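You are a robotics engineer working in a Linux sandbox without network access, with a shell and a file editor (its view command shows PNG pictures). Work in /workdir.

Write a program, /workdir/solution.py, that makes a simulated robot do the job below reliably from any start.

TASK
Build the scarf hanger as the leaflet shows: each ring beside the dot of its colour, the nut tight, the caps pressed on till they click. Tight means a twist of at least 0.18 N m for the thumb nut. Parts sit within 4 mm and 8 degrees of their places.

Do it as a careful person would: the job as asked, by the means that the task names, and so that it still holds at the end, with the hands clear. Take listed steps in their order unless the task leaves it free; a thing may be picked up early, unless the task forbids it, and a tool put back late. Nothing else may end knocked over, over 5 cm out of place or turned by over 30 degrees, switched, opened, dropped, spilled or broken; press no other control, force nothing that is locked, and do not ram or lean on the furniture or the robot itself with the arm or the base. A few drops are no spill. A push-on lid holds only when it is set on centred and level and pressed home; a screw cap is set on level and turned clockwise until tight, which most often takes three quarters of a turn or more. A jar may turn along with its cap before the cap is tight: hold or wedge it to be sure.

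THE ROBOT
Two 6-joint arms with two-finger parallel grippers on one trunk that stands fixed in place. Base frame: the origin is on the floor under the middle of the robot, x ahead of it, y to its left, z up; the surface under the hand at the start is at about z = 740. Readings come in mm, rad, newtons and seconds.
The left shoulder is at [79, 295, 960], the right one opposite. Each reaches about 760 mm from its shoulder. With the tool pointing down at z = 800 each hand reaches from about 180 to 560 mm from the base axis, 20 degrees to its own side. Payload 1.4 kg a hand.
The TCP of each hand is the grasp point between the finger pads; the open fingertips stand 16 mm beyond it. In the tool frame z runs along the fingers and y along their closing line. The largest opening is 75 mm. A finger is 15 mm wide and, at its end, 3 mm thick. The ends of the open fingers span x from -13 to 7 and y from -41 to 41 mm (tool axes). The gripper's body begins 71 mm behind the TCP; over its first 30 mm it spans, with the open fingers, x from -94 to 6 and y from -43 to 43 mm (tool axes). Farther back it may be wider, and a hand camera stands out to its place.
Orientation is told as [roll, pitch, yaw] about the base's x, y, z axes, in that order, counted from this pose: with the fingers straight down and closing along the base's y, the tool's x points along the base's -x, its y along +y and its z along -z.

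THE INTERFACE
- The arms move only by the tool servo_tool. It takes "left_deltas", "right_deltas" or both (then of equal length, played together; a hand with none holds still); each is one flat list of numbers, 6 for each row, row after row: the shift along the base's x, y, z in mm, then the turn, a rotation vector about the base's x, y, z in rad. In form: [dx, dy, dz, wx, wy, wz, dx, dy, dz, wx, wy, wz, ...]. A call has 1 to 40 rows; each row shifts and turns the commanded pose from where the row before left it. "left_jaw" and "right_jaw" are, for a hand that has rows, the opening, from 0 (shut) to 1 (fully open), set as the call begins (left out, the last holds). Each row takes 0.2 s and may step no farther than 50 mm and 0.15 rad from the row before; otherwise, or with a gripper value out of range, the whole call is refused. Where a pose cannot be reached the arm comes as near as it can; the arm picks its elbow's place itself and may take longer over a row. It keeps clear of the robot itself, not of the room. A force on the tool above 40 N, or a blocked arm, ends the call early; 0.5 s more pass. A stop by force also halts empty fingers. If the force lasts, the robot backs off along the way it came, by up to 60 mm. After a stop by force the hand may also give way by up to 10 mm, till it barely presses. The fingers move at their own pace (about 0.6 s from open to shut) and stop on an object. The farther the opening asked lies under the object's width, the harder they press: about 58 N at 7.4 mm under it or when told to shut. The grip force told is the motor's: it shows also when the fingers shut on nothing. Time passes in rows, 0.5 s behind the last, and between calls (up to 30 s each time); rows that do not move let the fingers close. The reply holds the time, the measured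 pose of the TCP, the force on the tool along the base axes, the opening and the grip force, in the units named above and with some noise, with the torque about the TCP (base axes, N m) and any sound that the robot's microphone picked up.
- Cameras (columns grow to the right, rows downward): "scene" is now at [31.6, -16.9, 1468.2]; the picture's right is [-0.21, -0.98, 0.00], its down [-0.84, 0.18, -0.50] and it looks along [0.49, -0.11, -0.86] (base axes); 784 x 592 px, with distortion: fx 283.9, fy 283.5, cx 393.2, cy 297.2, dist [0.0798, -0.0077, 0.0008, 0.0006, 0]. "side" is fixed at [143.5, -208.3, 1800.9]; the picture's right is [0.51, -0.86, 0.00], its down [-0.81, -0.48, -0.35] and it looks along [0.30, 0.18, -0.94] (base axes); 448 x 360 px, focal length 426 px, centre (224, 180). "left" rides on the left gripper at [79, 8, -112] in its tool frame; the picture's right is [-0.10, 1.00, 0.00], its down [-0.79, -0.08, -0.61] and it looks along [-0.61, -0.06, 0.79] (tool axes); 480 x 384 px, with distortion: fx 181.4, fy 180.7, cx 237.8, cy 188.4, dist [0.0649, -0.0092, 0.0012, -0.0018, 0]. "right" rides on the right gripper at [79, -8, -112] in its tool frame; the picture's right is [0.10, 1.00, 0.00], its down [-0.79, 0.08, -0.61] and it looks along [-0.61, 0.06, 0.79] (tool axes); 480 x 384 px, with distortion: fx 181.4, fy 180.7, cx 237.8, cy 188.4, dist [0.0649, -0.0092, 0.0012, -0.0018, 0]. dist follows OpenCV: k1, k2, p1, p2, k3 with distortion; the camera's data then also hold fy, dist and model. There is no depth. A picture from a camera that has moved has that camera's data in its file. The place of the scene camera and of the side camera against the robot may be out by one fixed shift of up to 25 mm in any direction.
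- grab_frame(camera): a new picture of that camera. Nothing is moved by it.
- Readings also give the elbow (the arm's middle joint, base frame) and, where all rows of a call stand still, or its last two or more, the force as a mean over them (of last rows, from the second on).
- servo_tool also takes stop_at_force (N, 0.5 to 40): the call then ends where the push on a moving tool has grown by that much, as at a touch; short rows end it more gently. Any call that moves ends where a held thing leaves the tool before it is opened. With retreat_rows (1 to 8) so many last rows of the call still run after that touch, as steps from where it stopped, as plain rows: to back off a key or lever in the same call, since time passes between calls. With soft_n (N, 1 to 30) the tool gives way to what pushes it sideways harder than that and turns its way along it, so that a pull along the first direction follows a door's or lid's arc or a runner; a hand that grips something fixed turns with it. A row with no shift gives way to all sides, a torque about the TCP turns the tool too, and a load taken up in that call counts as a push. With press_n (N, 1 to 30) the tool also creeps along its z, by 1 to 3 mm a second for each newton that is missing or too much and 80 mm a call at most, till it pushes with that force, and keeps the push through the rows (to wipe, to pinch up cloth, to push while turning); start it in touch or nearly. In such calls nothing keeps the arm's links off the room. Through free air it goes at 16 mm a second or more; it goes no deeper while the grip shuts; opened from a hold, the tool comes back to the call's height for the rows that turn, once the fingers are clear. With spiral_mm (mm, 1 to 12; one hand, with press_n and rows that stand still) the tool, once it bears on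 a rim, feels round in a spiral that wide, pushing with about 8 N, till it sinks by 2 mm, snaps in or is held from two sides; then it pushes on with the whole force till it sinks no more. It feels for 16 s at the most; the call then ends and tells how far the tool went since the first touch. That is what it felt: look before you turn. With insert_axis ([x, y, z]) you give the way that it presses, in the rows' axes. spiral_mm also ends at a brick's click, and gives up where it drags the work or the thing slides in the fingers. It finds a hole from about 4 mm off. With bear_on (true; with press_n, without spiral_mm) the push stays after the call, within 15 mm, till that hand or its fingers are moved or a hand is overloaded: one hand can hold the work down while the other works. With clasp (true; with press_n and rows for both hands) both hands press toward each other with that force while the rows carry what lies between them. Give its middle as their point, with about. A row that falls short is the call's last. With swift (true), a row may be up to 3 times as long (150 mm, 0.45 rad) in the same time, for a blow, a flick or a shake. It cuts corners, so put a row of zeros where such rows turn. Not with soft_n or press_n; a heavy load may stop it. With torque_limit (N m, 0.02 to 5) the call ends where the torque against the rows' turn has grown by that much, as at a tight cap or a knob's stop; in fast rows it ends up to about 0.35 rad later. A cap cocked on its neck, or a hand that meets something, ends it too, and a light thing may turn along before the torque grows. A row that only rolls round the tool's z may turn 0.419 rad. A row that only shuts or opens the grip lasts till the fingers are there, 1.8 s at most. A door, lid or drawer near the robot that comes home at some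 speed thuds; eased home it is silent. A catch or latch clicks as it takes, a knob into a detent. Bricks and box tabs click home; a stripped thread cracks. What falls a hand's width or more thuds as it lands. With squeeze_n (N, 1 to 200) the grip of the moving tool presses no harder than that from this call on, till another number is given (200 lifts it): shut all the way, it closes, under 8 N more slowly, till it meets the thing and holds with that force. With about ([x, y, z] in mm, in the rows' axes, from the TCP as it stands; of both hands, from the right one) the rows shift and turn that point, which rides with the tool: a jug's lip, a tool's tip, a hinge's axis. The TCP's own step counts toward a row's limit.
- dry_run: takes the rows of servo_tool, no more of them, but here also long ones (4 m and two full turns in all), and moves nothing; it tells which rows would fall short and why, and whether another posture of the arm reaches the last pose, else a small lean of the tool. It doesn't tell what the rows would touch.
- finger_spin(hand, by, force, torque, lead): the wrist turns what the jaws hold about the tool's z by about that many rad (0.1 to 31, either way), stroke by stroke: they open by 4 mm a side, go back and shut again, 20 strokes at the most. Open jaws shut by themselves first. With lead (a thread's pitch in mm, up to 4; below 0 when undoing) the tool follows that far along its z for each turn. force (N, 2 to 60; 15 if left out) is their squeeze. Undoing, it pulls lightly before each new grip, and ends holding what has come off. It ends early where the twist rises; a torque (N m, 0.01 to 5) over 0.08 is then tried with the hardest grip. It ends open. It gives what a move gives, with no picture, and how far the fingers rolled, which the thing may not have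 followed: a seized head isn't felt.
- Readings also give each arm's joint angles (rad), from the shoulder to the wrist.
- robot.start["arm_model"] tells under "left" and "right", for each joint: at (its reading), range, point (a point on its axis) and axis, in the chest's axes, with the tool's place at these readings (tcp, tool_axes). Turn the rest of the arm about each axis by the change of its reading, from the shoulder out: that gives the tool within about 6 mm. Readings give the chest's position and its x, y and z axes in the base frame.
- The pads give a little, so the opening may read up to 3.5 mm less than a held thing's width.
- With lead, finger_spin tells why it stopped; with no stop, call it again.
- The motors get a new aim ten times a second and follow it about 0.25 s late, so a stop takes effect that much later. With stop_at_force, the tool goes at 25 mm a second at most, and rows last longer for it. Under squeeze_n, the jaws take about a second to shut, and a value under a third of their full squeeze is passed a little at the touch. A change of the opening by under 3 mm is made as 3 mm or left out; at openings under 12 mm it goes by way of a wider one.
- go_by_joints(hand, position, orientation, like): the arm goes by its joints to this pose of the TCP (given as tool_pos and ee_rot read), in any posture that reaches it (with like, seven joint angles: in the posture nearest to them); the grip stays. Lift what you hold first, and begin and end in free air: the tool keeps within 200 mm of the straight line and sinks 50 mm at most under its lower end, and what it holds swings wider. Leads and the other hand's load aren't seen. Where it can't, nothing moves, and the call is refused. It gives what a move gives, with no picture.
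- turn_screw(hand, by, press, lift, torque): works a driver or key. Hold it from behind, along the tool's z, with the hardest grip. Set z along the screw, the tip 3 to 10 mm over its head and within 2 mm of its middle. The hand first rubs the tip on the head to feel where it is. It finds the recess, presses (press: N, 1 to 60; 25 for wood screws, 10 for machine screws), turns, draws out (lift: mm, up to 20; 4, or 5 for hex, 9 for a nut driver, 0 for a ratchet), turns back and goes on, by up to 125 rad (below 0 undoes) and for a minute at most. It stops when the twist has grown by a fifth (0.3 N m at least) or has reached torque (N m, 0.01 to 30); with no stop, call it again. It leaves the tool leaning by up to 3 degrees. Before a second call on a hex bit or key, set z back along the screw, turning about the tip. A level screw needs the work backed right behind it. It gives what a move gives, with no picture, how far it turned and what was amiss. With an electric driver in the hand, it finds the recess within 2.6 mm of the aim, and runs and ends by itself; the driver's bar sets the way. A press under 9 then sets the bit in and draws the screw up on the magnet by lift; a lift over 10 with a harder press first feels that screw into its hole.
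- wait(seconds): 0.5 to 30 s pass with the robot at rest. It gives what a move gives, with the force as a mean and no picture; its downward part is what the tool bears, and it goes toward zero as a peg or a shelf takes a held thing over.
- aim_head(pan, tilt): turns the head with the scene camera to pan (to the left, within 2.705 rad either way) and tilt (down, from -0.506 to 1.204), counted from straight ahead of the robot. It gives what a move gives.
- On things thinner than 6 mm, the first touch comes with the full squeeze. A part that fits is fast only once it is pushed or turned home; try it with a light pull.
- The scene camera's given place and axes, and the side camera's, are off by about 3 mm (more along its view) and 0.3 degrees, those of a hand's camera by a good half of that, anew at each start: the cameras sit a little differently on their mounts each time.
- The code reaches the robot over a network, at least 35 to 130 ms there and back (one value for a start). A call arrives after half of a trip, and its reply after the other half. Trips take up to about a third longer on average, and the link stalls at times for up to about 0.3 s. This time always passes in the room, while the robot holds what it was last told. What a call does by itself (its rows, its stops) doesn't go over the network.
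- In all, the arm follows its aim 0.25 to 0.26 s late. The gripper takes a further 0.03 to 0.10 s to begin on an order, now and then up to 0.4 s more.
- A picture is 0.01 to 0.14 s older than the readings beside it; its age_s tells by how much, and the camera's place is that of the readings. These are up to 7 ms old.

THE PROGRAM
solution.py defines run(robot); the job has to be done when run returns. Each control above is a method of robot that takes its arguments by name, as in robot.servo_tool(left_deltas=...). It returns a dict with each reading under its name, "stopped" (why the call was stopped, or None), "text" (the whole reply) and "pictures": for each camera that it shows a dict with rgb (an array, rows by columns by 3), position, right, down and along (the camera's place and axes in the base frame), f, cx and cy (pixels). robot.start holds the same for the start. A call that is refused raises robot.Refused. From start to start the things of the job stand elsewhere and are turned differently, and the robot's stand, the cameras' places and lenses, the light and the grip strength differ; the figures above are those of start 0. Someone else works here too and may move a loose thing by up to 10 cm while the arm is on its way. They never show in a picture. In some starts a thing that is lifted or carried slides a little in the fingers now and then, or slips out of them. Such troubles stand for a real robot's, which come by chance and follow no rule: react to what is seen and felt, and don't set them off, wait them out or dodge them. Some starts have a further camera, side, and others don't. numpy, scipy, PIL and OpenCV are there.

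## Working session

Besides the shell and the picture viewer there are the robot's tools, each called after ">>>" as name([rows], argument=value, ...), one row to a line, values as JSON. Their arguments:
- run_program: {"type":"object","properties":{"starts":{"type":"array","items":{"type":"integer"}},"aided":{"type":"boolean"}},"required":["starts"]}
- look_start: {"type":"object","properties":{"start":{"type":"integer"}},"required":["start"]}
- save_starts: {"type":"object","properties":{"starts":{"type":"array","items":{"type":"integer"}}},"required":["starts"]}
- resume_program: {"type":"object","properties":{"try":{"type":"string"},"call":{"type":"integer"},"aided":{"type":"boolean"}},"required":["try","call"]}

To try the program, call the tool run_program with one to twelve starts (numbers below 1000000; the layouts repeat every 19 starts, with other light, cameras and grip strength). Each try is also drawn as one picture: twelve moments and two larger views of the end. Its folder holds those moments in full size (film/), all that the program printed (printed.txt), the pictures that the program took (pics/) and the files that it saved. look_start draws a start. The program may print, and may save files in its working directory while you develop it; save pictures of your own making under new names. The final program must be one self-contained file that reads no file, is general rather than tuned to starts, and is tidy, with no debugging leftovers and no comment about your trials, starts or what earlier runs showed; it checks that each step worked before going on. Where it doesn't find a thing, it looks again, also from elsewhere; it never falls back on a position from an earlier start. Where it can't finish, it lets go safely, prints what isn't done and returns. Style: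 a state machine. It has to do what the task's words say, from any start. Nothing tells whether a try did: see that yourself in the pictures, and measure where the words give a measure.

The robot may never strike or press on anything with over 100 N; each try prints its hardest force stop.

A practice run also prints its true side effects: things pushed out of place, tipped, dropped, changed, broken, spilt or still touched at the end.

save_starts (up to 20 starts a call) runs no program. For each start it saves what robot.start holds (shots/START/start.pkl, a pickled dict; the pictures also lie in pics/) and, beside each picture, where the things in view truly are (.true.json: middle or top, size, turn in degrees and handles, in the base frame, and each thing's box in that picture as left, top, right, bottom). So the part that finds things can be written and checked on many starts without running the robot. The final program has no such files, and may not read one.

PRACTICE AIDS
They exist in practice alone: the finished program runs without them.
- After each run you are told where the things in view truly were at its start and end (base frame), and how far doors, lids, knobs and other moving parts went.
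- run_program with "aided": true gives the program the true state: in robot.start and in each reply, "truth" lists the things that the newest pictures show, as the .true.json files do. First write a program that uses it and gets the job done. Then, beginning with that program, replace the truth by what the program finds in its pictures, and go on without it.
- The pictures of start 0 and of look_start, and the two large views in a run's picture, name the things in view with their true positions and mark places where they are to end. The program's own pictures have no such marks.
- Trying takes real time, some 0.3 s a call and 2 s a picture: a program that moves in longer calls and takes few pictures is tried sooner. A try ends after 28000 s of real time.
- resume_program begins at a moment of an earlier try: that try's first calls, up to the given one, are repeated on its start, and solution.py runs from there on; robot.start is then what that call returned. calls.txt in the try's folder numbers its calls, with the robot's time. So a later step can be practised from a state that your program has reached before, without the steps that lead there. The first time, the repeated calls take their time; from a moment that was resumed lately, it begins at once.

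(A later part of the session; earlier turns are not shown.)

>>> run_program(starts=[178,179,180,181,182,183,184,185,189,190,193,196], aided=false)

```text
start 178: the program ran to its end; ended at 1427 s after 775 calls; force stops 0; side effects: none; picture: runs/043_start178/film.png
truly, at the start (base frame, mm): hanger bar middle [344.0, 27.0, 755.0], turned -98.0 degrees; hanger ring middle [560.0, -399.0, 746.0], turned -101.0 degrees; hanger ring middle [581.0, -287.0, 746.0], turned -105.0 degrees; hanger ring middle [355.0, -264.0, 746.0], turned -35.0 degrees; hanger ring middle [377.0, -418.0, 746.0], turned 62.0 degrees; hanger ring middle [457.0, -161.0, 746.0], turned 3.0 degrees; hanger hook middle [536.0, 343.0, 746.0], turned -49.0 degrees; clamp disc middle [487.0, 216.0, 744.0], turned -70.0 degrees; thumb nut middle [473.0, 145.0, 746.0], turned 146.0 degrees; ring cap middle [337.0, 296.0, 747.0], turned 154.0 degrees; ring cap middle [448.0, 279.0, 747.0], turned 71.0 degrees; ring cap middle [293.0, 323.0, 747.0], turned 62.0 degrees; ring cap middle [341.0, 257.0, 747.0], turned 67.0 degrees; ring cap middle [396.0, 399.0, 747.0], turned -127.0 degrees; leaflet middle [587.0, -5.0, 888.0], turned -90.0 degrees; red tape gun middle [174.0, 584.0, 769.0], turned 10.0 degrees
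truly, at the end (base frame, mm): hanger bar middle [380.0, 22.0, 756.0], turned -100.0 degrees; hanger ring middle [351.0, 186.0, 746.0], turned -99.0 degrees; hanger ring middle [337.0, 109.0, 746.0], turned -100.0 degrees; hanger ring middle [324.0, 33.0, 746.0], turned -100.0 degrees; hanger ring middle [310.0, -44.0, 746.0], turned -101.0 degrees; hanger ring middle [297.0, -121.0, 746.0], turned -100.0 degrees; hanger hook middle [439.0, 14.0, 746.0], turned -97.0 degrees; clamp disc middle [397.0, 19.0, 756.0], turned -68.0 degrees; thumb nut middle [397.0, 19.0, 766.0], turned 119.0 degrees; ring cap middle [382.0, 181.0, 758.0], turned 152.0 degrees; ring cap middle [355.0, 27.0, 758.0], turned 67.0 degrees; ring cap middle [368.0, 104.0, 758.0], turned 60.0 degrees; ring cap middle [328.0, -127.0, 758.0], turned 63.0 degrees; ring cap middle [342.0, -50.0, 758.0], turned -130.0 degrees; red tape gun middle [174.0, 584.0, 769.0], turned 10.0 degrees; lip balm middle [240.0, -625.0, 772.0], turned -90.0 degrees
The hanger is built.

start 179: the program ran to its end; ended at 1621 s after 851 calls; force stops 0; side effects: none; picture: runs/043_start179/film.png
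truly, at the start (base frame, mm): hanger bar middle [449.0, 6.0, 755.0], turned 94.0 degrees; hanger ring middle [525.0, -459.0, 746.0], turned -126.0 degrees; hanger ring middle [620.0, -332.0, 746.0], turned -174.0 degrees; hanger ring middle [398.0, -277.0, 746.0], turned -94.0 degrees; hanger ring middle [400.0, -434.0, 746.0], turned -149.0 degrees; hanger ring middle [507.0, -290.0, 746.0], turned -80.0 degrees; hanger hook middle [570.0, 365.0, 746.0], turned 129.0 degrees; clamp disc middle [539.0, -9.0, 744.0], turned 20.0 degrees; thumb nut middle [483.0, 251.0, 746.0], turned -88.0 degrees; ring cap middle [443.0, 236.0, 747.0], turned -10.0 degrees; ring cap middle [332.0, 219.0, 747.0], turned 14.0 degrees; ring cap middle [359.0, 366.0, 747.0], turned -162.0 degrees; ring cap middle [480.0, 336.0, 747.0], turned -101.0 degrees; ring cap middle [447.0, 415.0, 747.0], turned -175.0 degrees; lip balm middle [290.0, -625.0, 772.0], turned -90.0 degrees; rolled undercap middle [210.0, -625.0, 775.0], turned -90.0 degrees
truly, at the end (base frame, mm): hanger bar middle [433.0, 0.0, 756.0], turned 82.0 degrees; hanger ring middle [466.0, -162.0, 746.0], turned 81.0 degrees; hanger ring middle [477.0, -85.0, 746.0], turned 81.0 degrees; hanger ring middle [489.0, -8.0, 746.0], turned 81.0 degrees; hanger ring middle [500.0, 69.0, 746.0], turned 81.0 degrees; hanger ring middle [511.0, 146.0, 746.0], turned 81.0 degrees; hanger hook middle [373.0, 10.0, 746.0], turned 81.0 degrees; clamp disc middle [416.0, 3.0, 756.0], turned -18.0 degrees; thumb nut middle [416.0, 3.0, 766.0], turned -122.0 degrees; ring cap middle [435.0, -158.0, 758.0], turned -11.0 degrees; ring cap middle [458.0, -3.0, 758.0], turned 11.0 degrees; ring cap middle [470.0, 74.0, 758.0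], turned -164.0 degrees; ring cap middle [481.0, 151.0, 758.0], turned -105.0 degrees; ring cap middle [447.0, -81.0, 758.0], turned -177.0 degrees; rolled undercap middle [210.0, -625.0, 775.0], turned -90.0 degrees; red tape gun middle [224.0, 584.0, 769.0], turned 10.0 degrees
The hanger is built.

start 180: the program ran to its end; ended at 1599 s after 863 calls; force stops 0; side effects: none; picture: runs/043_start180/film.png
truly, at the start (base frame, mm): hanger bar middle [471.0, -58.0, 755.0], turned -93.0 degrees; hanger ring middle [545.0, -441.0, 746.0], turned 119.0 degrees; hanger ring middle [634.0, -306.0, 746.0], turned -101.0 degrees; hanger ring middle [356.0, -204.0, 746.0], turned -26.0 degrees; hanger ring middle [420.0, -454.0, 746.0], turned -99.0 degrees; hanger ring middle [420.0, -357.0, 746.0], turned -75.0 degrees; hanger hook middle [446.0, 355.0, 746.0], turned 72.0 degrees; clamp disc middle [577.0, 214.0, 744.0], turned -55.0 degrees; thumb nut middle [516.0, 188.0, 746.0], turned -161.0 degrees; ring cap middle [371.0, 91.0, 747.0], turned 109.0 degrees; ring cap middle [391.0, 183.0, 747.0], turned 80.0 degrees; ring cap middle [337.0, 247.0, 747.0], turned -8.0 degrees; ring cap middle [460.0, 214.0, 747.0], turned -113.0 degrees; ring cap middle [351.0, 348.0, 747.0], turned -15.0 degrees; red tape gun middle [224.0, 534.0, 769.0], turned 10.0 degrees; lip balm middle [290.0, -675.0, 772.0], turned -90.0 degrees
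truly, at the end (base frame, mm): hanger bar middle [411.0, -60.0, 756.0], turned -91.0 degrees; hanger ring middle [357.0, 97.0, 746.0], turned -91.0 degrees; hanger ring middle [355.0, 19.0, 746.0], turned -91.0 degrees; hanger ring middle [354.0, -59.0, 746.0], turned -91.0 degrees; hanger ring middle [352.0, -137.0, 746.0], turned -91.0 degrees; hanger ring middle [350.0, -215.0, 746.0], turned -91.0 degrees; hanger hook middle [470.0, -60.0, 746.0], turned -90.0 degrees; clamp disc middle [428.0, -60.0, 756.0], turned -48.0 degrees; thumb nut middle [428.0, -60.0, 766.0], turned -179.0 degrees; ring cap middle [384.0, -137.0, 758.0], turned 114.0 degrees; ring cap middle [382.0, -215.0, 758.0], turned 75.0 degrees; ring cap middle [388.0, 97.0, 758.0], turned -2.0 degrees; ring cap middle [385.0, -59.0, 758.0], turned -108.0 degrees; ring cap middle [387.0, 19.0, 758.0], turned -9.0 degrees; red tape gun middle [224.0, 534.0, 769.0], turned 10.0 degrees; rolled undercap middle [210.0, -675.0, 775.0], turned -90.0 degrees
truly, parts that move: brown carton right wall turns from 90 (shut) to 0 (open) degrees: 2 at the start, 2 to 2 on the way, 2 at the end
Trying to take a part: the hook is not where it was.
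The hanger is built.

start 181: the program ran to its end; ended at 1586 s after 875 calls; force stops 0; side effects: none; picture: runs/043_start181/film.png
truly, at the start (base frame, mm): hanger bar middle [334.0, -24.0, 755.0], turned -81.0 degrees; hanger ring middle [511.0, -405.0, 746.0], turned -94.0 degrees; hanger ring middle [568.0, -303.0, 746.0], turned 114.0 degrees; hanger ring middle [342.0, -285.0, 746.0], turned -88.0 degrees; hanger ring middle [339.0, -429.0, 746.0], turned -15.0 degrees; hanger ring middle [455.0, -314.0, 746.0], turned -87.0 degrees; hanger hook middle [573.0, 327.0, 746.0], turned 125.0 degrees; clamp disc middle [470.0, 417.0, 744.0], turned -49.0 degrees; thumb nut middle [536.0, 237.0, 746.0], turned 165.0 degrees; ring cap middle [339.0, 266.0, 747.0], turned -72.0 degrees; ring cap middle [355.0, 221.0, 747.0], turned 98.0 degrees; ring cap middle [321.0, 308.0, 747.0], turned -54.0 degrees; ring cap middle [409.0, 384.0, 747.0], turned -38.0 degrees; ring cap middle [466.0, 353.0, 747.0], turned -103.0 degrees; lip balm middle [240.0, -625.0, 772.0], turned -90.0 degrees; leaflet middle [509.0, -11.0, 888.0], turned -83.0 degrees
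truly, at the end (base frame, mm): hanger bar middle [334.0, -70.0, 756.0], turned -91.0 degrees; hanger ring middle [279.0, 89.0, 746.0], turned -95.0 degrees; hanger ring middle [278.0, 11.0, 746.0], turned -95.0 degrees; hanger ring middle [277.0, -67.0, 746.0], turned -95.0 degrees; hanger ring middle [275.0, -145.0, 746.0], turned -95.0 degrees; hanger ring middle [274.0, -223.0, 746.0], turned -93.0 degrees; hanger hook middle [394.0, -70.0, 746.0], turned -90.0 degrees; clamp disc middle [351.0, -70.0, 756.0], turned -63.0 degrees; thumb nut middle [351.0, -70.0, 766.0], turned 76.0 degrees; ring cap middle [311.0, 87.0, 758.0], turned -66.0 degrees; ring cap middle [308.0, -69.0, 758.0], turned 93.0 degrees; ring cap middle [310.0, 9.0, 758.0], turned -48.0 degrees; ring cap middle [307.0, -147.0, 758.0], turned -32.0 degrees; ring cap middle [306.0, -225.0, 758.0], turned -146.0 degrees; red tape gun middle [174.0, 584.0, 769.0], turned 10.0 degrees; lip balm middle [240.0, -625.0, 772.0], turned -90.0 degrees
The hanger is built.

start 182: the program ran to its end; ended at 1666 s after 898 calls; force stops 0; side effects: none; picture: runs/043_start182/film.png
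truly, at the start (base frame, mm): hanger bar middle [462.0, -103.0, 755.0], turned -86.0 degrees; hanger ring middle [536.0, -505.0, 746.0], turned -29.0 degrees; hanger ring middle [659.0, -427.0, 746.0], turned 3.0 degrees; hanger ring middle [426.0, -400.0, 746.0], turned 169.0 degrees; hanger ring middle [415.0, -514.0, 746.0], turned 99.0 degrees; hanger ring middle [555.0, -378.0, 746.0], turned -77.0 degrees; hanger hook middle [643.0, 276.0, 746.0], turned -179.0 degrees; clamp disc middle [570.0, 315.0, 744.0], turned 54.0 degrees; thumb nut middle [548.0, 66.0, 746.0], turned -14.0 degrees; ring cap middle [473.0, 177.0, 747.0], turned 88.0 degrees; ring cap middle [521.0, 158.0, 747.0], turned -148.0 degrees; ring cap middle [459.0, 128.0, 747.0], turned -175.0 degrees; ring cap middle [502.0, 253.0, 747.0], turned -118.0 degrees; ring cap middle [403.0, 307.0, 747.0], turned -164.0 degrees; red tape gun middle [274.0, 484.0, 769.0], turned 10.0 degrees; rolled undercap middle [260.0, -725.0, 775.0], turned -90.0 degrees
truly, at the end (base frame, mm): hanger bar middle [469.0, -130.0, 756.0], turned -92.0 degrees; hanger ring middle [417.0, 27.0, 746.0], turned -92.0 degrees; hanger ring middle [415.0, -50.0, 746.0], turned -93.0 degrees; hanger ring middle [412.0, -129.0, 746.0], turned -92.0 degrees; hanger ring middle [410.0, -207.0, 746.0], turned -91.0 degrees; hanger ring middle [407.0, -285.0, 746.0], turned -91.0 degrees; hanger hook middle [529.0, -132.0, 746.0], turned -92.0 degrees; clamp disc middle [487.0, -131.0, 756.0], turned 19.0 degrees; thumb nut middle [487.0, -131.0, 766.0], turned -46.0 degrees; ring cap middle [439.0, -285.0, 758.0], turned 93.0 degrees; ring cap middle [441.0, -207.0, 758.0], turned -144.0 degrees; ring cap middle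 [444.0, -129.0, 758.0], turned -169.0 degrees; ring cap middle [449.0, 27.0, 758.0], turned -113.0 degrees; ring cap middle [446.0, -51.0, 758.0], turned -160.0 degrees; red tape gun middle [274.0, 484.0, 769.0], turned 10.0 degrees; rolled undercap middle [260.0, -725.0, 775.0], turned -90.0 degrees
truly, parts that move: brown carton right wall turns from 90 (shut) to 0 (open) degrees: 2 at the start, 2 to 2 on the way, 2 at the end
The hanger is built.

start 183: the program ran to its end; ended at 2180 s after 1105 calls; force stops 0; side effects: none; picture: runs/043_start183/film.png
truly, at the start (base frame, mm): hanger bar middle [482.0, -119.0, 755.0], turned 68.0 degrees; hanger ring middle [602.0, -517.0, 746.0], turned -74.0 degrees; hanger ring middle [679.0, -399.0, 746.0], turned -134.0 degrees; hanger ring middle [425.0, -388.0, 746.0], turned -58.0 degrees; hanger ring middle [485.0, -508.0, 746.0], turned 128.0 degrees; hanger ring middle [540.0, -391.0, 746.0], turned -70.0 degrees; hanger hook middle [545.0, 252.0, 746.0], turned 50.0 degrees; clamp disc middle [689.0, 201.0, 744.0], turned -164.0 degrees; thumb nut middle [582.0, 158.0, 746.0], turned -151.0 degrees; ring cap middle [424.0, 151.0, 747.0], turned 150.0 degrees; ring cap middle [476.0, 149.0, 747.0], turned -72.0 degrees; ring cap middle [447.0, 108.0, 747.0], turned 113.0 degrees; ring cap middle [519.0, 146.0, 747.0], turned -108.0 degrees; ring cap middle [395.0, 231.0, 747.0], turned -33.0 degrees; red tape gun middle [274.0, 484.0, 769.0], turned 10.0 degrees; leaflet middle [674.0, -108.0, 888.0], turned -89.0 degrees
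truly, at the end (base frame, mm): hanger bar middle [454.0, -118.0, 756.0], turned 85.0 degrees; hanger ring middle [497.0, -277.0, 746.0], turned 85.0 degrees; hanger ring middle [503.0, -200.0, 746.0], turned 84.0 degrees; hanger ring middle [510.0, -122.0, 746.0], turned 85.0 degrees; hanger ring middle [516.0, -45.0, 746.0], turned 85.0 degrees; hanger ring middle [523.0, 33.0, 746.0], turned 85.0 degrees; hanger hook middle [394.0, -112.0, 746.0], turned 85.0 degrees; clamp disc middle [437.0, -116.0, 756.0], turned 162.0 degrees; thumb nut middle [436.0, -116.0, 766.0], turned 139.0 degrees; ring cap middle [492.0, 36.0, 758.0], turned 149.0 degrees; ring cap middle [479.0, -120.0, 758.0], turned -71.0 degrees; ring cap middle [486.0, -42.0, 758.0], turned 111.0 degrees; ring cap middle [466.0, -275.0, 758.0], turned -107.0 degrees; ring cap middle [473.0, -197.0, 758.0], turned -33.0 degrees; red tape gun middle [274.0, 484.0, 769.0], turned 10.0 degrees; perfume roller middle [180.0, -725.0, 774.0], turned -90.0 degrees
truly, parts that move: brown carton right wall turns from 90 (shut) to 0 (open) degrees: 2 at the start, 2 to 2 on the way, 2 at the end
Trying to put the part on its pin: the right arm was stopped: stopped in row 7 (right hand): the held thing left the tool; the commanded pose is now the measured one.
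The hanger is built.

start 184: the program ran to its end; ended at 1638 s after 845 calls; force stops 0; side effects: none; picture: runs/043_start184/film.png
truly, at the start (base frame, mm): hanger bar middle [452.0, -1.0, 755.0], turned -94.0 degrees; hanger ring middle [660.0, -363.0, 746.0], turned 95.0 degrees; hanger ring middle [676.0, -270.0, 746.0], turned -98.0 degrees; hanger ring middle [404.0, -306.0, 746.0], turned 3.0 degrees; hanger ring middle [476.0, -417.0, 746.0], turned 168.0 degrees; hanger ring middle [551.0, -280.0, 746.0], turned -29.0 degrees; hanger hook middle [494.0, 373.0, 746.0], turned -133.0 degrees; clamp disc middle [632.0, 248.0, 744.0], turned 172.0 degrees; thumb nut middle [537.0, 192.0, 746.0], turned -93.0 degrees; ring cap middle [372.0, 140.0, 747.0], turned 131.0 degrees; ring cap middle [482.0, 257.0, 747.0], turned 80.0 degrees; ring cap middle [386.0, 268.0, 747.0], turned 62.0 degrees; ring cap middle [531.0, 146.0, 747.0], turned -133.0 degrees; ring cap middle [407.0, 384.0, 747.0], turned 121.0 degrees; lip balm middle [340.0, -625.0, 772.0], turned -90.0 degrees; rolled undercap middle [260.0, -625.0, 775.0], turned -90.0 degrees
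truly, at the end (base frame, mm): hanger bar middle [479.0, -65.0, 756.0], turned -94.0 degrees; hanger ring middle [433.0, 94.0, 746.0], turned -94.0 degrees; hanger ring middle [428.0, 17.0, 746.0], turned -95.0 degrees; hanger ring middle [422.0, -60.0, 746.0], turned -96.0 degrees; hanger ring middle [416.0, -138.0, 746.0], turned -95.0 degrees; hanger ring middle [410.0, -216.0, 746.0], turned -95.0 degrees; hanger hook middle [539.0, -69.0, 746.0], turned -93.0 degrees; clamp disc middle [496.0, -67.0, 756.0], turned 175.0 degrees; thumb nut middle [496.0, -67.0, 766.0], turned -126.0 degrees; ring cap middle [453.0, -64.0, 758.0], turned 133.0 degrees; ring cap middle [442.0, -219.0, 758.0], turned 81.0 degrees; ring cap middle [459.0, 14.0, 758.0], turned 64.0 degrees; ring cap middle [465.0, 92.0, 758.0], turned -132.0 degrees; ring cap middle [448.0, -141.0, 758.0], turned 125.0 degrees; perfume roller middle [180.0, -625.0, 774.0], turned -90.0 degrees; rolled undercap middle [260.0, -625.0, 775.0], turned -90.0 degrees
truly, parts that move: brown carton right wall turns from 90 (shut) to 0 (open) degrees: 2 at the start, 2 to 2 on the way, 2 at the end
The hanger is built.

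start 185: the program ran to its end; ended at 1517 s after 694 calls; force stops 0; side effects: none; picture: runs/043_start185/film.png
truly, at the start (base frame, mm): hanger bar middle [440.0, -3.0, 755.0], turned -90.0 degrees; hanger ring middle [484.0, -406.0, 746.0], turned 9.0 degrees; hanger ring middle [609.0, -337.0, 746.0], turned -119.0 degrees; hanger ring middle [396.0, -277.0, 746.0], turned 19.0 degrees; hanger ring middle [369.0, -402.0, 746.0], turned -150.0 degrees; hanger ring middle [497.0, -303.0, 746.0], turned -86.0 degrees; hanger hook middle [603.0, 378.0, 746.0], turned 63.0 degrees; clamp disc middle [455.0, 393.0, 744.0], turned -165.0 degrees; thumb nut middle [540.0, 289.0, 746.0], turned 11.0 degrees; ring cap middle [359.0, 172.0, 747.0], turned 24.0 degrees; ring cap middle [567.0, 238.0, 747.0], turned -81.0 degrees; ring cap middle [343.0, 338.0, 747.0], turned 68.0 degrees; ring cap middle [468.0, 260.0, 747.0], turned 81.0 degrees; ring cap middle [349.0, 425.0, 747.0], turned -90.0 degrees; leaflet middle [625.0, -21.0, 888.0], turned -94.0 degrees; red tape gun middle [224.0, 584.0, 769.0], turned 10.0 degrees
truly, at the end (base frame, mm): hanger bar middle [421.0, -6.0, 756.0], turned -89.0 degrees; hanger ring middle [361.0, 151.0, 746.0], turned -93.0 degrees; hanger ring middle [363.0, 73.0, 746.0], turned -93.0 degrees; hanger ring middle [365.0, -9.0, 746.0], turned -86.0 degrees; hanger ring middle [369.0, -402.0, 746.0], turned -150.0 degrees; hanger ring middle [497.0, -303.0, 746.0], turned -86.0 degrees; hanger hook middle [481.0, -5.0, 746.0], turned -88.0 degrees; clamp disc middle [439.0, -7.0, 756.0], turned -178.0 degrees; thumb nut middle [439.0, -6.0, 766.0], turned -22.0 degrees; ring cap middle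 [327.0, 209.0, 747.0], turned 23.0 degrees; ring cap middle [567.0, 238.0, 747.0], turned -81.0 degrees; ring cap middle [343.0, 338.0, 747.0], turned 68.0 degrees; ring cap middle [468.0, 260.0, 747.0], turned 81.0 degrees; ring cap middle [349.0, 425.0, 747.0], turned -90.0 degrees; red tape gun middle [224.0, 584.0, 769.0], turned 10.0 degrees; rolled undercap middle [210.0, -625.0, 775.0], turned -90.0 degrees
Trying to put the part on its pin: the clamp disc has slid in the fingers.
Trying to see that the part sits in its seat: the green ring does not sit in its seat.
Trying to take a part: the fingers did not close on the green ring.
Trying to take a part: the fingers did not close on the green ring.
Trying to take a part: the fingers did not close on the green ring.
Trying to take a part: the fingers did not close on the green ring.
Trying to take a part: the fingers did not close on the green ring.
Trying to take a part: the fingers did not close on the green ring.
Trying to take a part: the fingers did not close on the green ring.
Trying to take a part: the fingers did not close on the green ring.
Not done: green ring, blue ring, purple ring, cap, cap, cap, cap, cap.

start 189: the program ran to its end; ended at 1980 s after 1035 calls; force stops 0; side effects: none; picture: runs/043_start189/film.png
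truly, at the start (base frame, mm): hanger bar middle [495.0, -172.0, 755.0], turned 116.0 degrees; hanger ring middle [672.0, -556.0, 746.0], turned -78.0 degrees; hanger ring middle [644.0, -458.0, 746.0], turned -5.0 degrees; hanger ring middle [423.0, -436.0, 746.0], turned 160.0 degrees; hanger ring middle [416.0, -542.0, 746.0], turned 111.0 degrees; hanger ring middle [547.0, -454.0, 746.0], turned -86.0 degrees; hanger hook middle [565.0, 233.0, 746.0], turned 37.0 degrees; clamp disc middle [690.0, 244.0, 744.0], turned 6.0 degrees; thumb nut middle [546.0, 125.0, 746.0], turned 20.0 degrees; ring cap middle [406.0, 131.0, 747.0], turned -138.0 degrees; ring cap middle [467.0, 124.0, 747.0], turned 127.0 degrees; ring cap middle [468.0, 231.0, 747.0], turned -57.0 degrees; ring cap middle [444.0, 182.0, 747.0], turned 25.0 degrees; ring cap middle [409.0, 277.0, 747.0], turned -42.0 degrees; red tape gun middle [274.0, 434.0, 769.0], turned 10.0 degrees; lip balm middle [340.0, -775.0, 772.0], turned -90.0 degrees
truly, at the end (base frame, mm): hanger bar middle [464.0, -212.0, 756.0], turned 82.0 degrees; hanger ring middle [497.0, -374.0, 746.0], turned 82.0 degrees; hanger ring middle [508.0, -298.0, 746.0], turned 81.0 degrees; hanger ring middle [519.0, -220.0, 746.0], turned 82.0 degrees; hanger ring middle [531.0, -142.0, 746.0], turned 83.0 degrees; hanger ring middle [542.0, -65.0, 746.0], turned 83.0 degrees; hanger hook middle [404.0, -203.0, 746.0], turned 81.0 degrees; clamp disc middle [446.0, -209.0, 756.0], turned 14.0 degrees; thumb nut middle [446.0, -210.0, 766.0], turned 7.0 degrees; ring cap middle [500.0, -139.0, 758.0], turned -141.0 degrees; ring cap middle [489.0, -216.0, 758.0], turned 125.0 degrees; ring cap middle [512.0, -62.0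, 758.0], turned -60.0 degrees; ring cap middle [477.0, -293.0, 758.0], turned 20.0 degrees; ring cap middle [466.0, -370.0, 758.0], turned -41.0 degrees; red tape gun middle [274.0, 434.0, 769.0], turned 10.0 degrees; brown carton right wall middle [240.0, 660.0, 744.0], turned to 2.0 degrees (shut 90.0, open 0.0)
truly, parts that move: brown carton right wall turns from 90 (shut) to 0 (open) degrees: 2 at the start, 2 to 2 on the way, 2 at the end
Trying to put the part on its pin: the cap has slid in the fingers.
The hanger is built.

start 190: the program ran to its end; ended at 1814 s after 1037 calls; force stops 0; side effects: none; picture: runs/043_start190/film.png
truly, at the start (base frame, mm): hanger bar middle [427.0, -64.0, 755.0], turned -92.0 degrees; hanger ring middle [535.0, -438.0, 746.0], turned -108.0 degrees; hanger ring middle [620.0, -326.0, 746.0], turned -138.0 degrees; hanger ring middle [355.0, -356.0, 746.0], turned 175.0 degrees; hanger ring middle [386.0, -475.0, 746.0], turned -160.0 degrees; hanger ring middle [503.0, -322.0, 746.0], turned -73.0 degrees; hanger hook middle [526.0, 339.0, 746.0], turned -13.0 degrees; clamp disc middle [627.0, 311.0, 744.0], turned 93.0 degrees; thumb nut middle [647.0, 221.0, 746.0], turned -97.0 degrees; ring cap middle [432.0, 214.0, 747.0], turned -59.0 degrees; ring cap middle [372.0, 210.0, 747.0], turned 65.0 degrees; ring cap middle [358.0, 253.0, 747.0], turned -59.0 degrees; ring cap middle [406.0, 255.0, 747.0], turned 57.0 degrees; ring cap middle [371.0, 328.0, 747.0], turned -154.0 degrees; lip balm middle [290.0, -675.0, 772.0], turned -90.0 degrees; rolled undercap middle [210.0, -675.0, 775.0], turned -90.0 degrees
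truly, at the end (base frame, mm): hanger bar middle [407.0, -94.0, 756.0], turned -90.0 degrees; hanger ring middle [349.0, 64.0, 746.0], turned -93.0 degrees; hanger ring middle [349.0, -14.0, 746.0], turned -92.0 degrees; hanger ring middle [349.0, -93.0, 746.0], turned -90.0 degrees; hanger ring middle [349.0, -171.0, 746.0], turned -92.0 degrees; hanger ring middle [349.0, -250.0, 746.0], turned -90.0 degrees; hanger hook middle [467.0, -94.0, 746.0], turned -90.0 degrees; clamp disc middle [424.0, -94.0, 756.0], turned 52.0 degrees; thumb nut middle [424.0, -94.0, 766.0], turned -121.0 degrees; ring cap middle [381.0, -94.0, 758.0], turned -90.0 degrees; ring cap middle [381.0, -16.0, 758.0], turned 71.0 degrees; ring cap middle [381.0, -250.0, 758.0], turned -113.0 degrees; ring cap middle [381.0, -172.0, 758.0], turned 14.0 degrees; ring cap middle [381.0, 62.0, 758.0], turned -148.0 degrees; red tape gun middle [224.0, 534.0, 769.0], turned 10.0 degrees; rolled undercap middle [210.0, -675.0, 775.0], turned -90.0 degrees
truly, parts that move: brown carton right wall turns from 90 (shut) to 0 (open) degrees: 2 at the start, 2 to 2 on the way, 2 at the end
Trying to put the part on its pin: the thumb nut has slid in the fingers.
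Trying to put the part on its pin: the green ring does not go on its pin.
The hanger is built.

start 193: the program ran to its end; ended at 1727 s after 962 calls; force stops 0; side effects: none; picture: runs/043_start193/film.png
truly, at the start (base frame, mm): hanger bar middle [497.0, -48.0, 755.0], turned 113.0 degrees; hanger ring middle [586.0, -443.0, 746.0], turned -151.0 degrees; hanger ring middle [671.0, -344.0, 746.0], turned -98.0 degrees; hanger ring middle [443.0, -344.0, 746.0], turned 2.0 degrees; hanger ring middle [460.0, -488.0, 746.0], turned -123.0 degrees; hanger ring middle [564.0, -302.0, 746.0], turned -89.0 degrees; hanger hook middle [494.0, 357.0, 746.0], turned 6.0 degrees; clamp disc middle [636.0, 277.0, 744.0], turned 119.0 degrees; thumb nut middle [582.0, 247.0, 746.0], turned 92.0 degrees; ring cap middle [405.0, 237.0, 747.0], turned -98.0 degrees; ring cap middle [442.0, 178.0, 747.0], turned 104.0 degrees; ring cap middle [461.0, 252.0, 747.0], turned -88.0 degrees; ring cap middle [388.0, 299.0, 747.0], turned 87.0 degrees; ring cap middle [384.0, 364.0, 747.0], turned 91.0 degrees; rolled undercap middle [260.0, -675.0, 775.0], turned -90.0 degrees; lip balm middle [340.0, -675.0, 772.0], turned -90.0 degrees
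truly, at the end (base frame, mm): hanger bar middle [435.0, 19.0, 756.0], turned 85.0 degrees; hanger ring middle [478.0, -140.0, 746.0], turned 88.0 degrees; hanger ring middle [485.0, -63.0, 746.0], turned 87.0 degrees; hanger ring middle [492.0, 15.0, 746.0], turned 87.0 degrees; hanger ring middle [499.0, 92.0, 746.0], turned 86.0 degrees; hanger ring middle [506.0, 170.0, 746.0], turned 87.0 degrees; hanger hook middle [375.0, 24.0, 746.0], turned 85.0 degrees; clamp disc middle [417.0, 21.0, 756.0], turned 124.0 degrees; thumb nut middle [418.0, 20.0, 766.0], turned 67.0 degrees; ring cap middle [447.0, -139.0, 758.0], turned -95.0 degrees; ring cap middle [468.0, 94.0, 758.0], turned 109.0 degrees; ring cap middle [475.0, 172.0, 758.0], turned -86.0 degrees; ring cap middle [461.0, 16.0, 758.0], turned 89.0 degrees; ring cap middle [454.0, -61.0, 758.0], turned 92.0 degrees; red tape gun middle [274.0, 534.0, 769.0], turned 10.0 degrees; rolled undercap middle [260.0, -675.0, 775.0], turned -90.0 degrees
truly, parts that move: brown carton right wall turns from 90 (shut) to 0 (open) degrees: 2 at the start, 2 to 2 on the way, 2 at the end
Trying to put the part on its pin: the clamp disc has slid in the fingers.
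The hanger is built.

start 196: the program ran to its end; ended at 1495 s after 707 calls; force stops 0; side effects: none; picture: runs/043_start196/film.png
truly, at the start (base frame, mm): hanger bar middle [542.0, -105.0, 755.0], turned -90.0 degrees; hanger ring middle [621.0, -582.0, 746.0], turned -96.0 degrees; hanger ring middle [718.0, -442.0, 746.0], turned 103.0 degrees; hanger ring middle [478.0, -392.0, 746.0], turned -78.0 degrees; hanger ring middle [572.0, -480.0, 746.0], turned 179.0 degrees; hanger ring middle [594.0, -365.0, 746.0], turned -107.0 degrees; hanger hook middle [604.0, 340.0, 746.0], turned 143.0 degrees; clamp disc middle [446.0, 234.0, 744.0], turned 39.0 degrees; thumb nut middle [611.0, 174.0, 746.0], turned 134.0 degrees; ring cap middle [461.0, 70.0, 747.0], turned 106.0 degrees; ring cap middle [622.0, 77.0, 747.0], turned 49.0 degrees; ring cap middle [437.0, 132.0, 747.0], turned -70.0 degrees; ring cap middle [534.0, 234.0, 747.0], turned 33.0 degrees; ring cap middle [505.0, 325.0, 747.0], turned -58.0 degrees; perfume roller middle [230.0, -725.0, 774.0], turned -90.0 degrees; rolled undercap middle [310.0, -725.0, 775.0], turned -90.0 degrees
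truly, at the end (base frame, mm): hanger bar middle [514.0, -228.0, 756.0], turned -91.0 degrees; hanger ring middle [459.0, -70.0, 747.0], turned -92.0 degrees; hanger ring middle [736.0, -505.0, 746.0], turned 111.0 degrees; hanger ring middle [467.0, -495.0, 746.0], turned -17.0 degrees; hanger ring middle [572.0, -480.0, 746.0], turned 179.0 degrees; hanger ring middle [594.0, -365.0, 746.0], turned -107.0 degrees; hanger hook middle [573.0, -230.0, 746.0], turned -92.0 degrees; clamp disc middle [531.0, -228.0, 756.0], turned 41.0 degrees; thumb nut middle [531.0, -228.0, 766.0], turned 70.0 degrees; ring cap middle [461.0, 70.0, 747.0], turned 106.0 degrees; ring cap middle [622.0, 77.0, 747.0], turned 49.0 degrees; ring cap middle [437.0, 132.0, 747.0], turned -70.0 degrees; ring cap middle [534.0, 234.0, 747.0], turned 33.0 degrees; ring cap middle [505.0, 325.0, 747.0], turned -58.0 degrees; red tape gun middle [324.0, 484.0, 769.0], turned 10.0 degrees; perfume roller middle [230.0, -725.0, 774.0], turned -90.0 degrees
truly, parts that move: brown carton right bottom flap turns from 90 (shut) to 0 (open) degrees: -0 at the start, -0 to -0 on the way, -0 at the end
Trying to turn the nut tight: the bar is not where it was.
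Trying to choose the next step: no hand can bring the orange ring to its place.
Trying to choose the next step: no hand can bring the orange ring to its place.
Trying to choose the next step: no hand can bring the orange ring to its place.
Trying to choose the next step: no hand can bring the orange ring to its place.
Trying to choose the next step: no hand can bring the orange ring to its place.
Trying to choose the next step: no hand can bring the orange ring to its place.
Trying to choose the next step: no hand can bring the orange ring to its place.
Trying to choose the next step: no hand can bring the orange ring to its place.
Trying to choose the next step: no hand can bring the orange ring to its place.
Trying to choose the next step: no hand can bring the orange ring to its place.
Trying to choose the next step: no hand can bring the orange ring to its place.
Not done: orange ring, green ring, blue ring, purple ring, cap, cap, cap, cap, cap.
```

```bash
cd /workdir && ls runs/043_start185 runs/043_start185/film | head -40; ls runs/043_start185/pics | wc -l; tail -5 runs/043_start185/calls.txt | cut -c1-200; wc -l src/*
```

```text
runs/043_start185:
calls.txt
film
film.png
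pics
printed.txt
solution.py

runs/043_start185/film:
00_0s.png
01_50s.png
02_110s.png
03_236s.png
04_342s.png
05_472s.png
06_662s.png
07_813s.png
08_915s.png
09_1129s.png
10_1318s.png
11_1517s.png
358
690 1504.2 s servo_tool
691 1505.8 s servo_tool
692 1507.2 s servo_tool
693 1508.7 s servo_tool
694 1517.4 s servo_tool
   209 src/a_geom.py
   181 src/b_view.py
   257 src/c_things.py
   227 src/d_arm.py
   229 src/e_bench.py
   153 src/f_survey.py
   360 src/g_plan.py
   660 src/h_job.py
  2276 total
```

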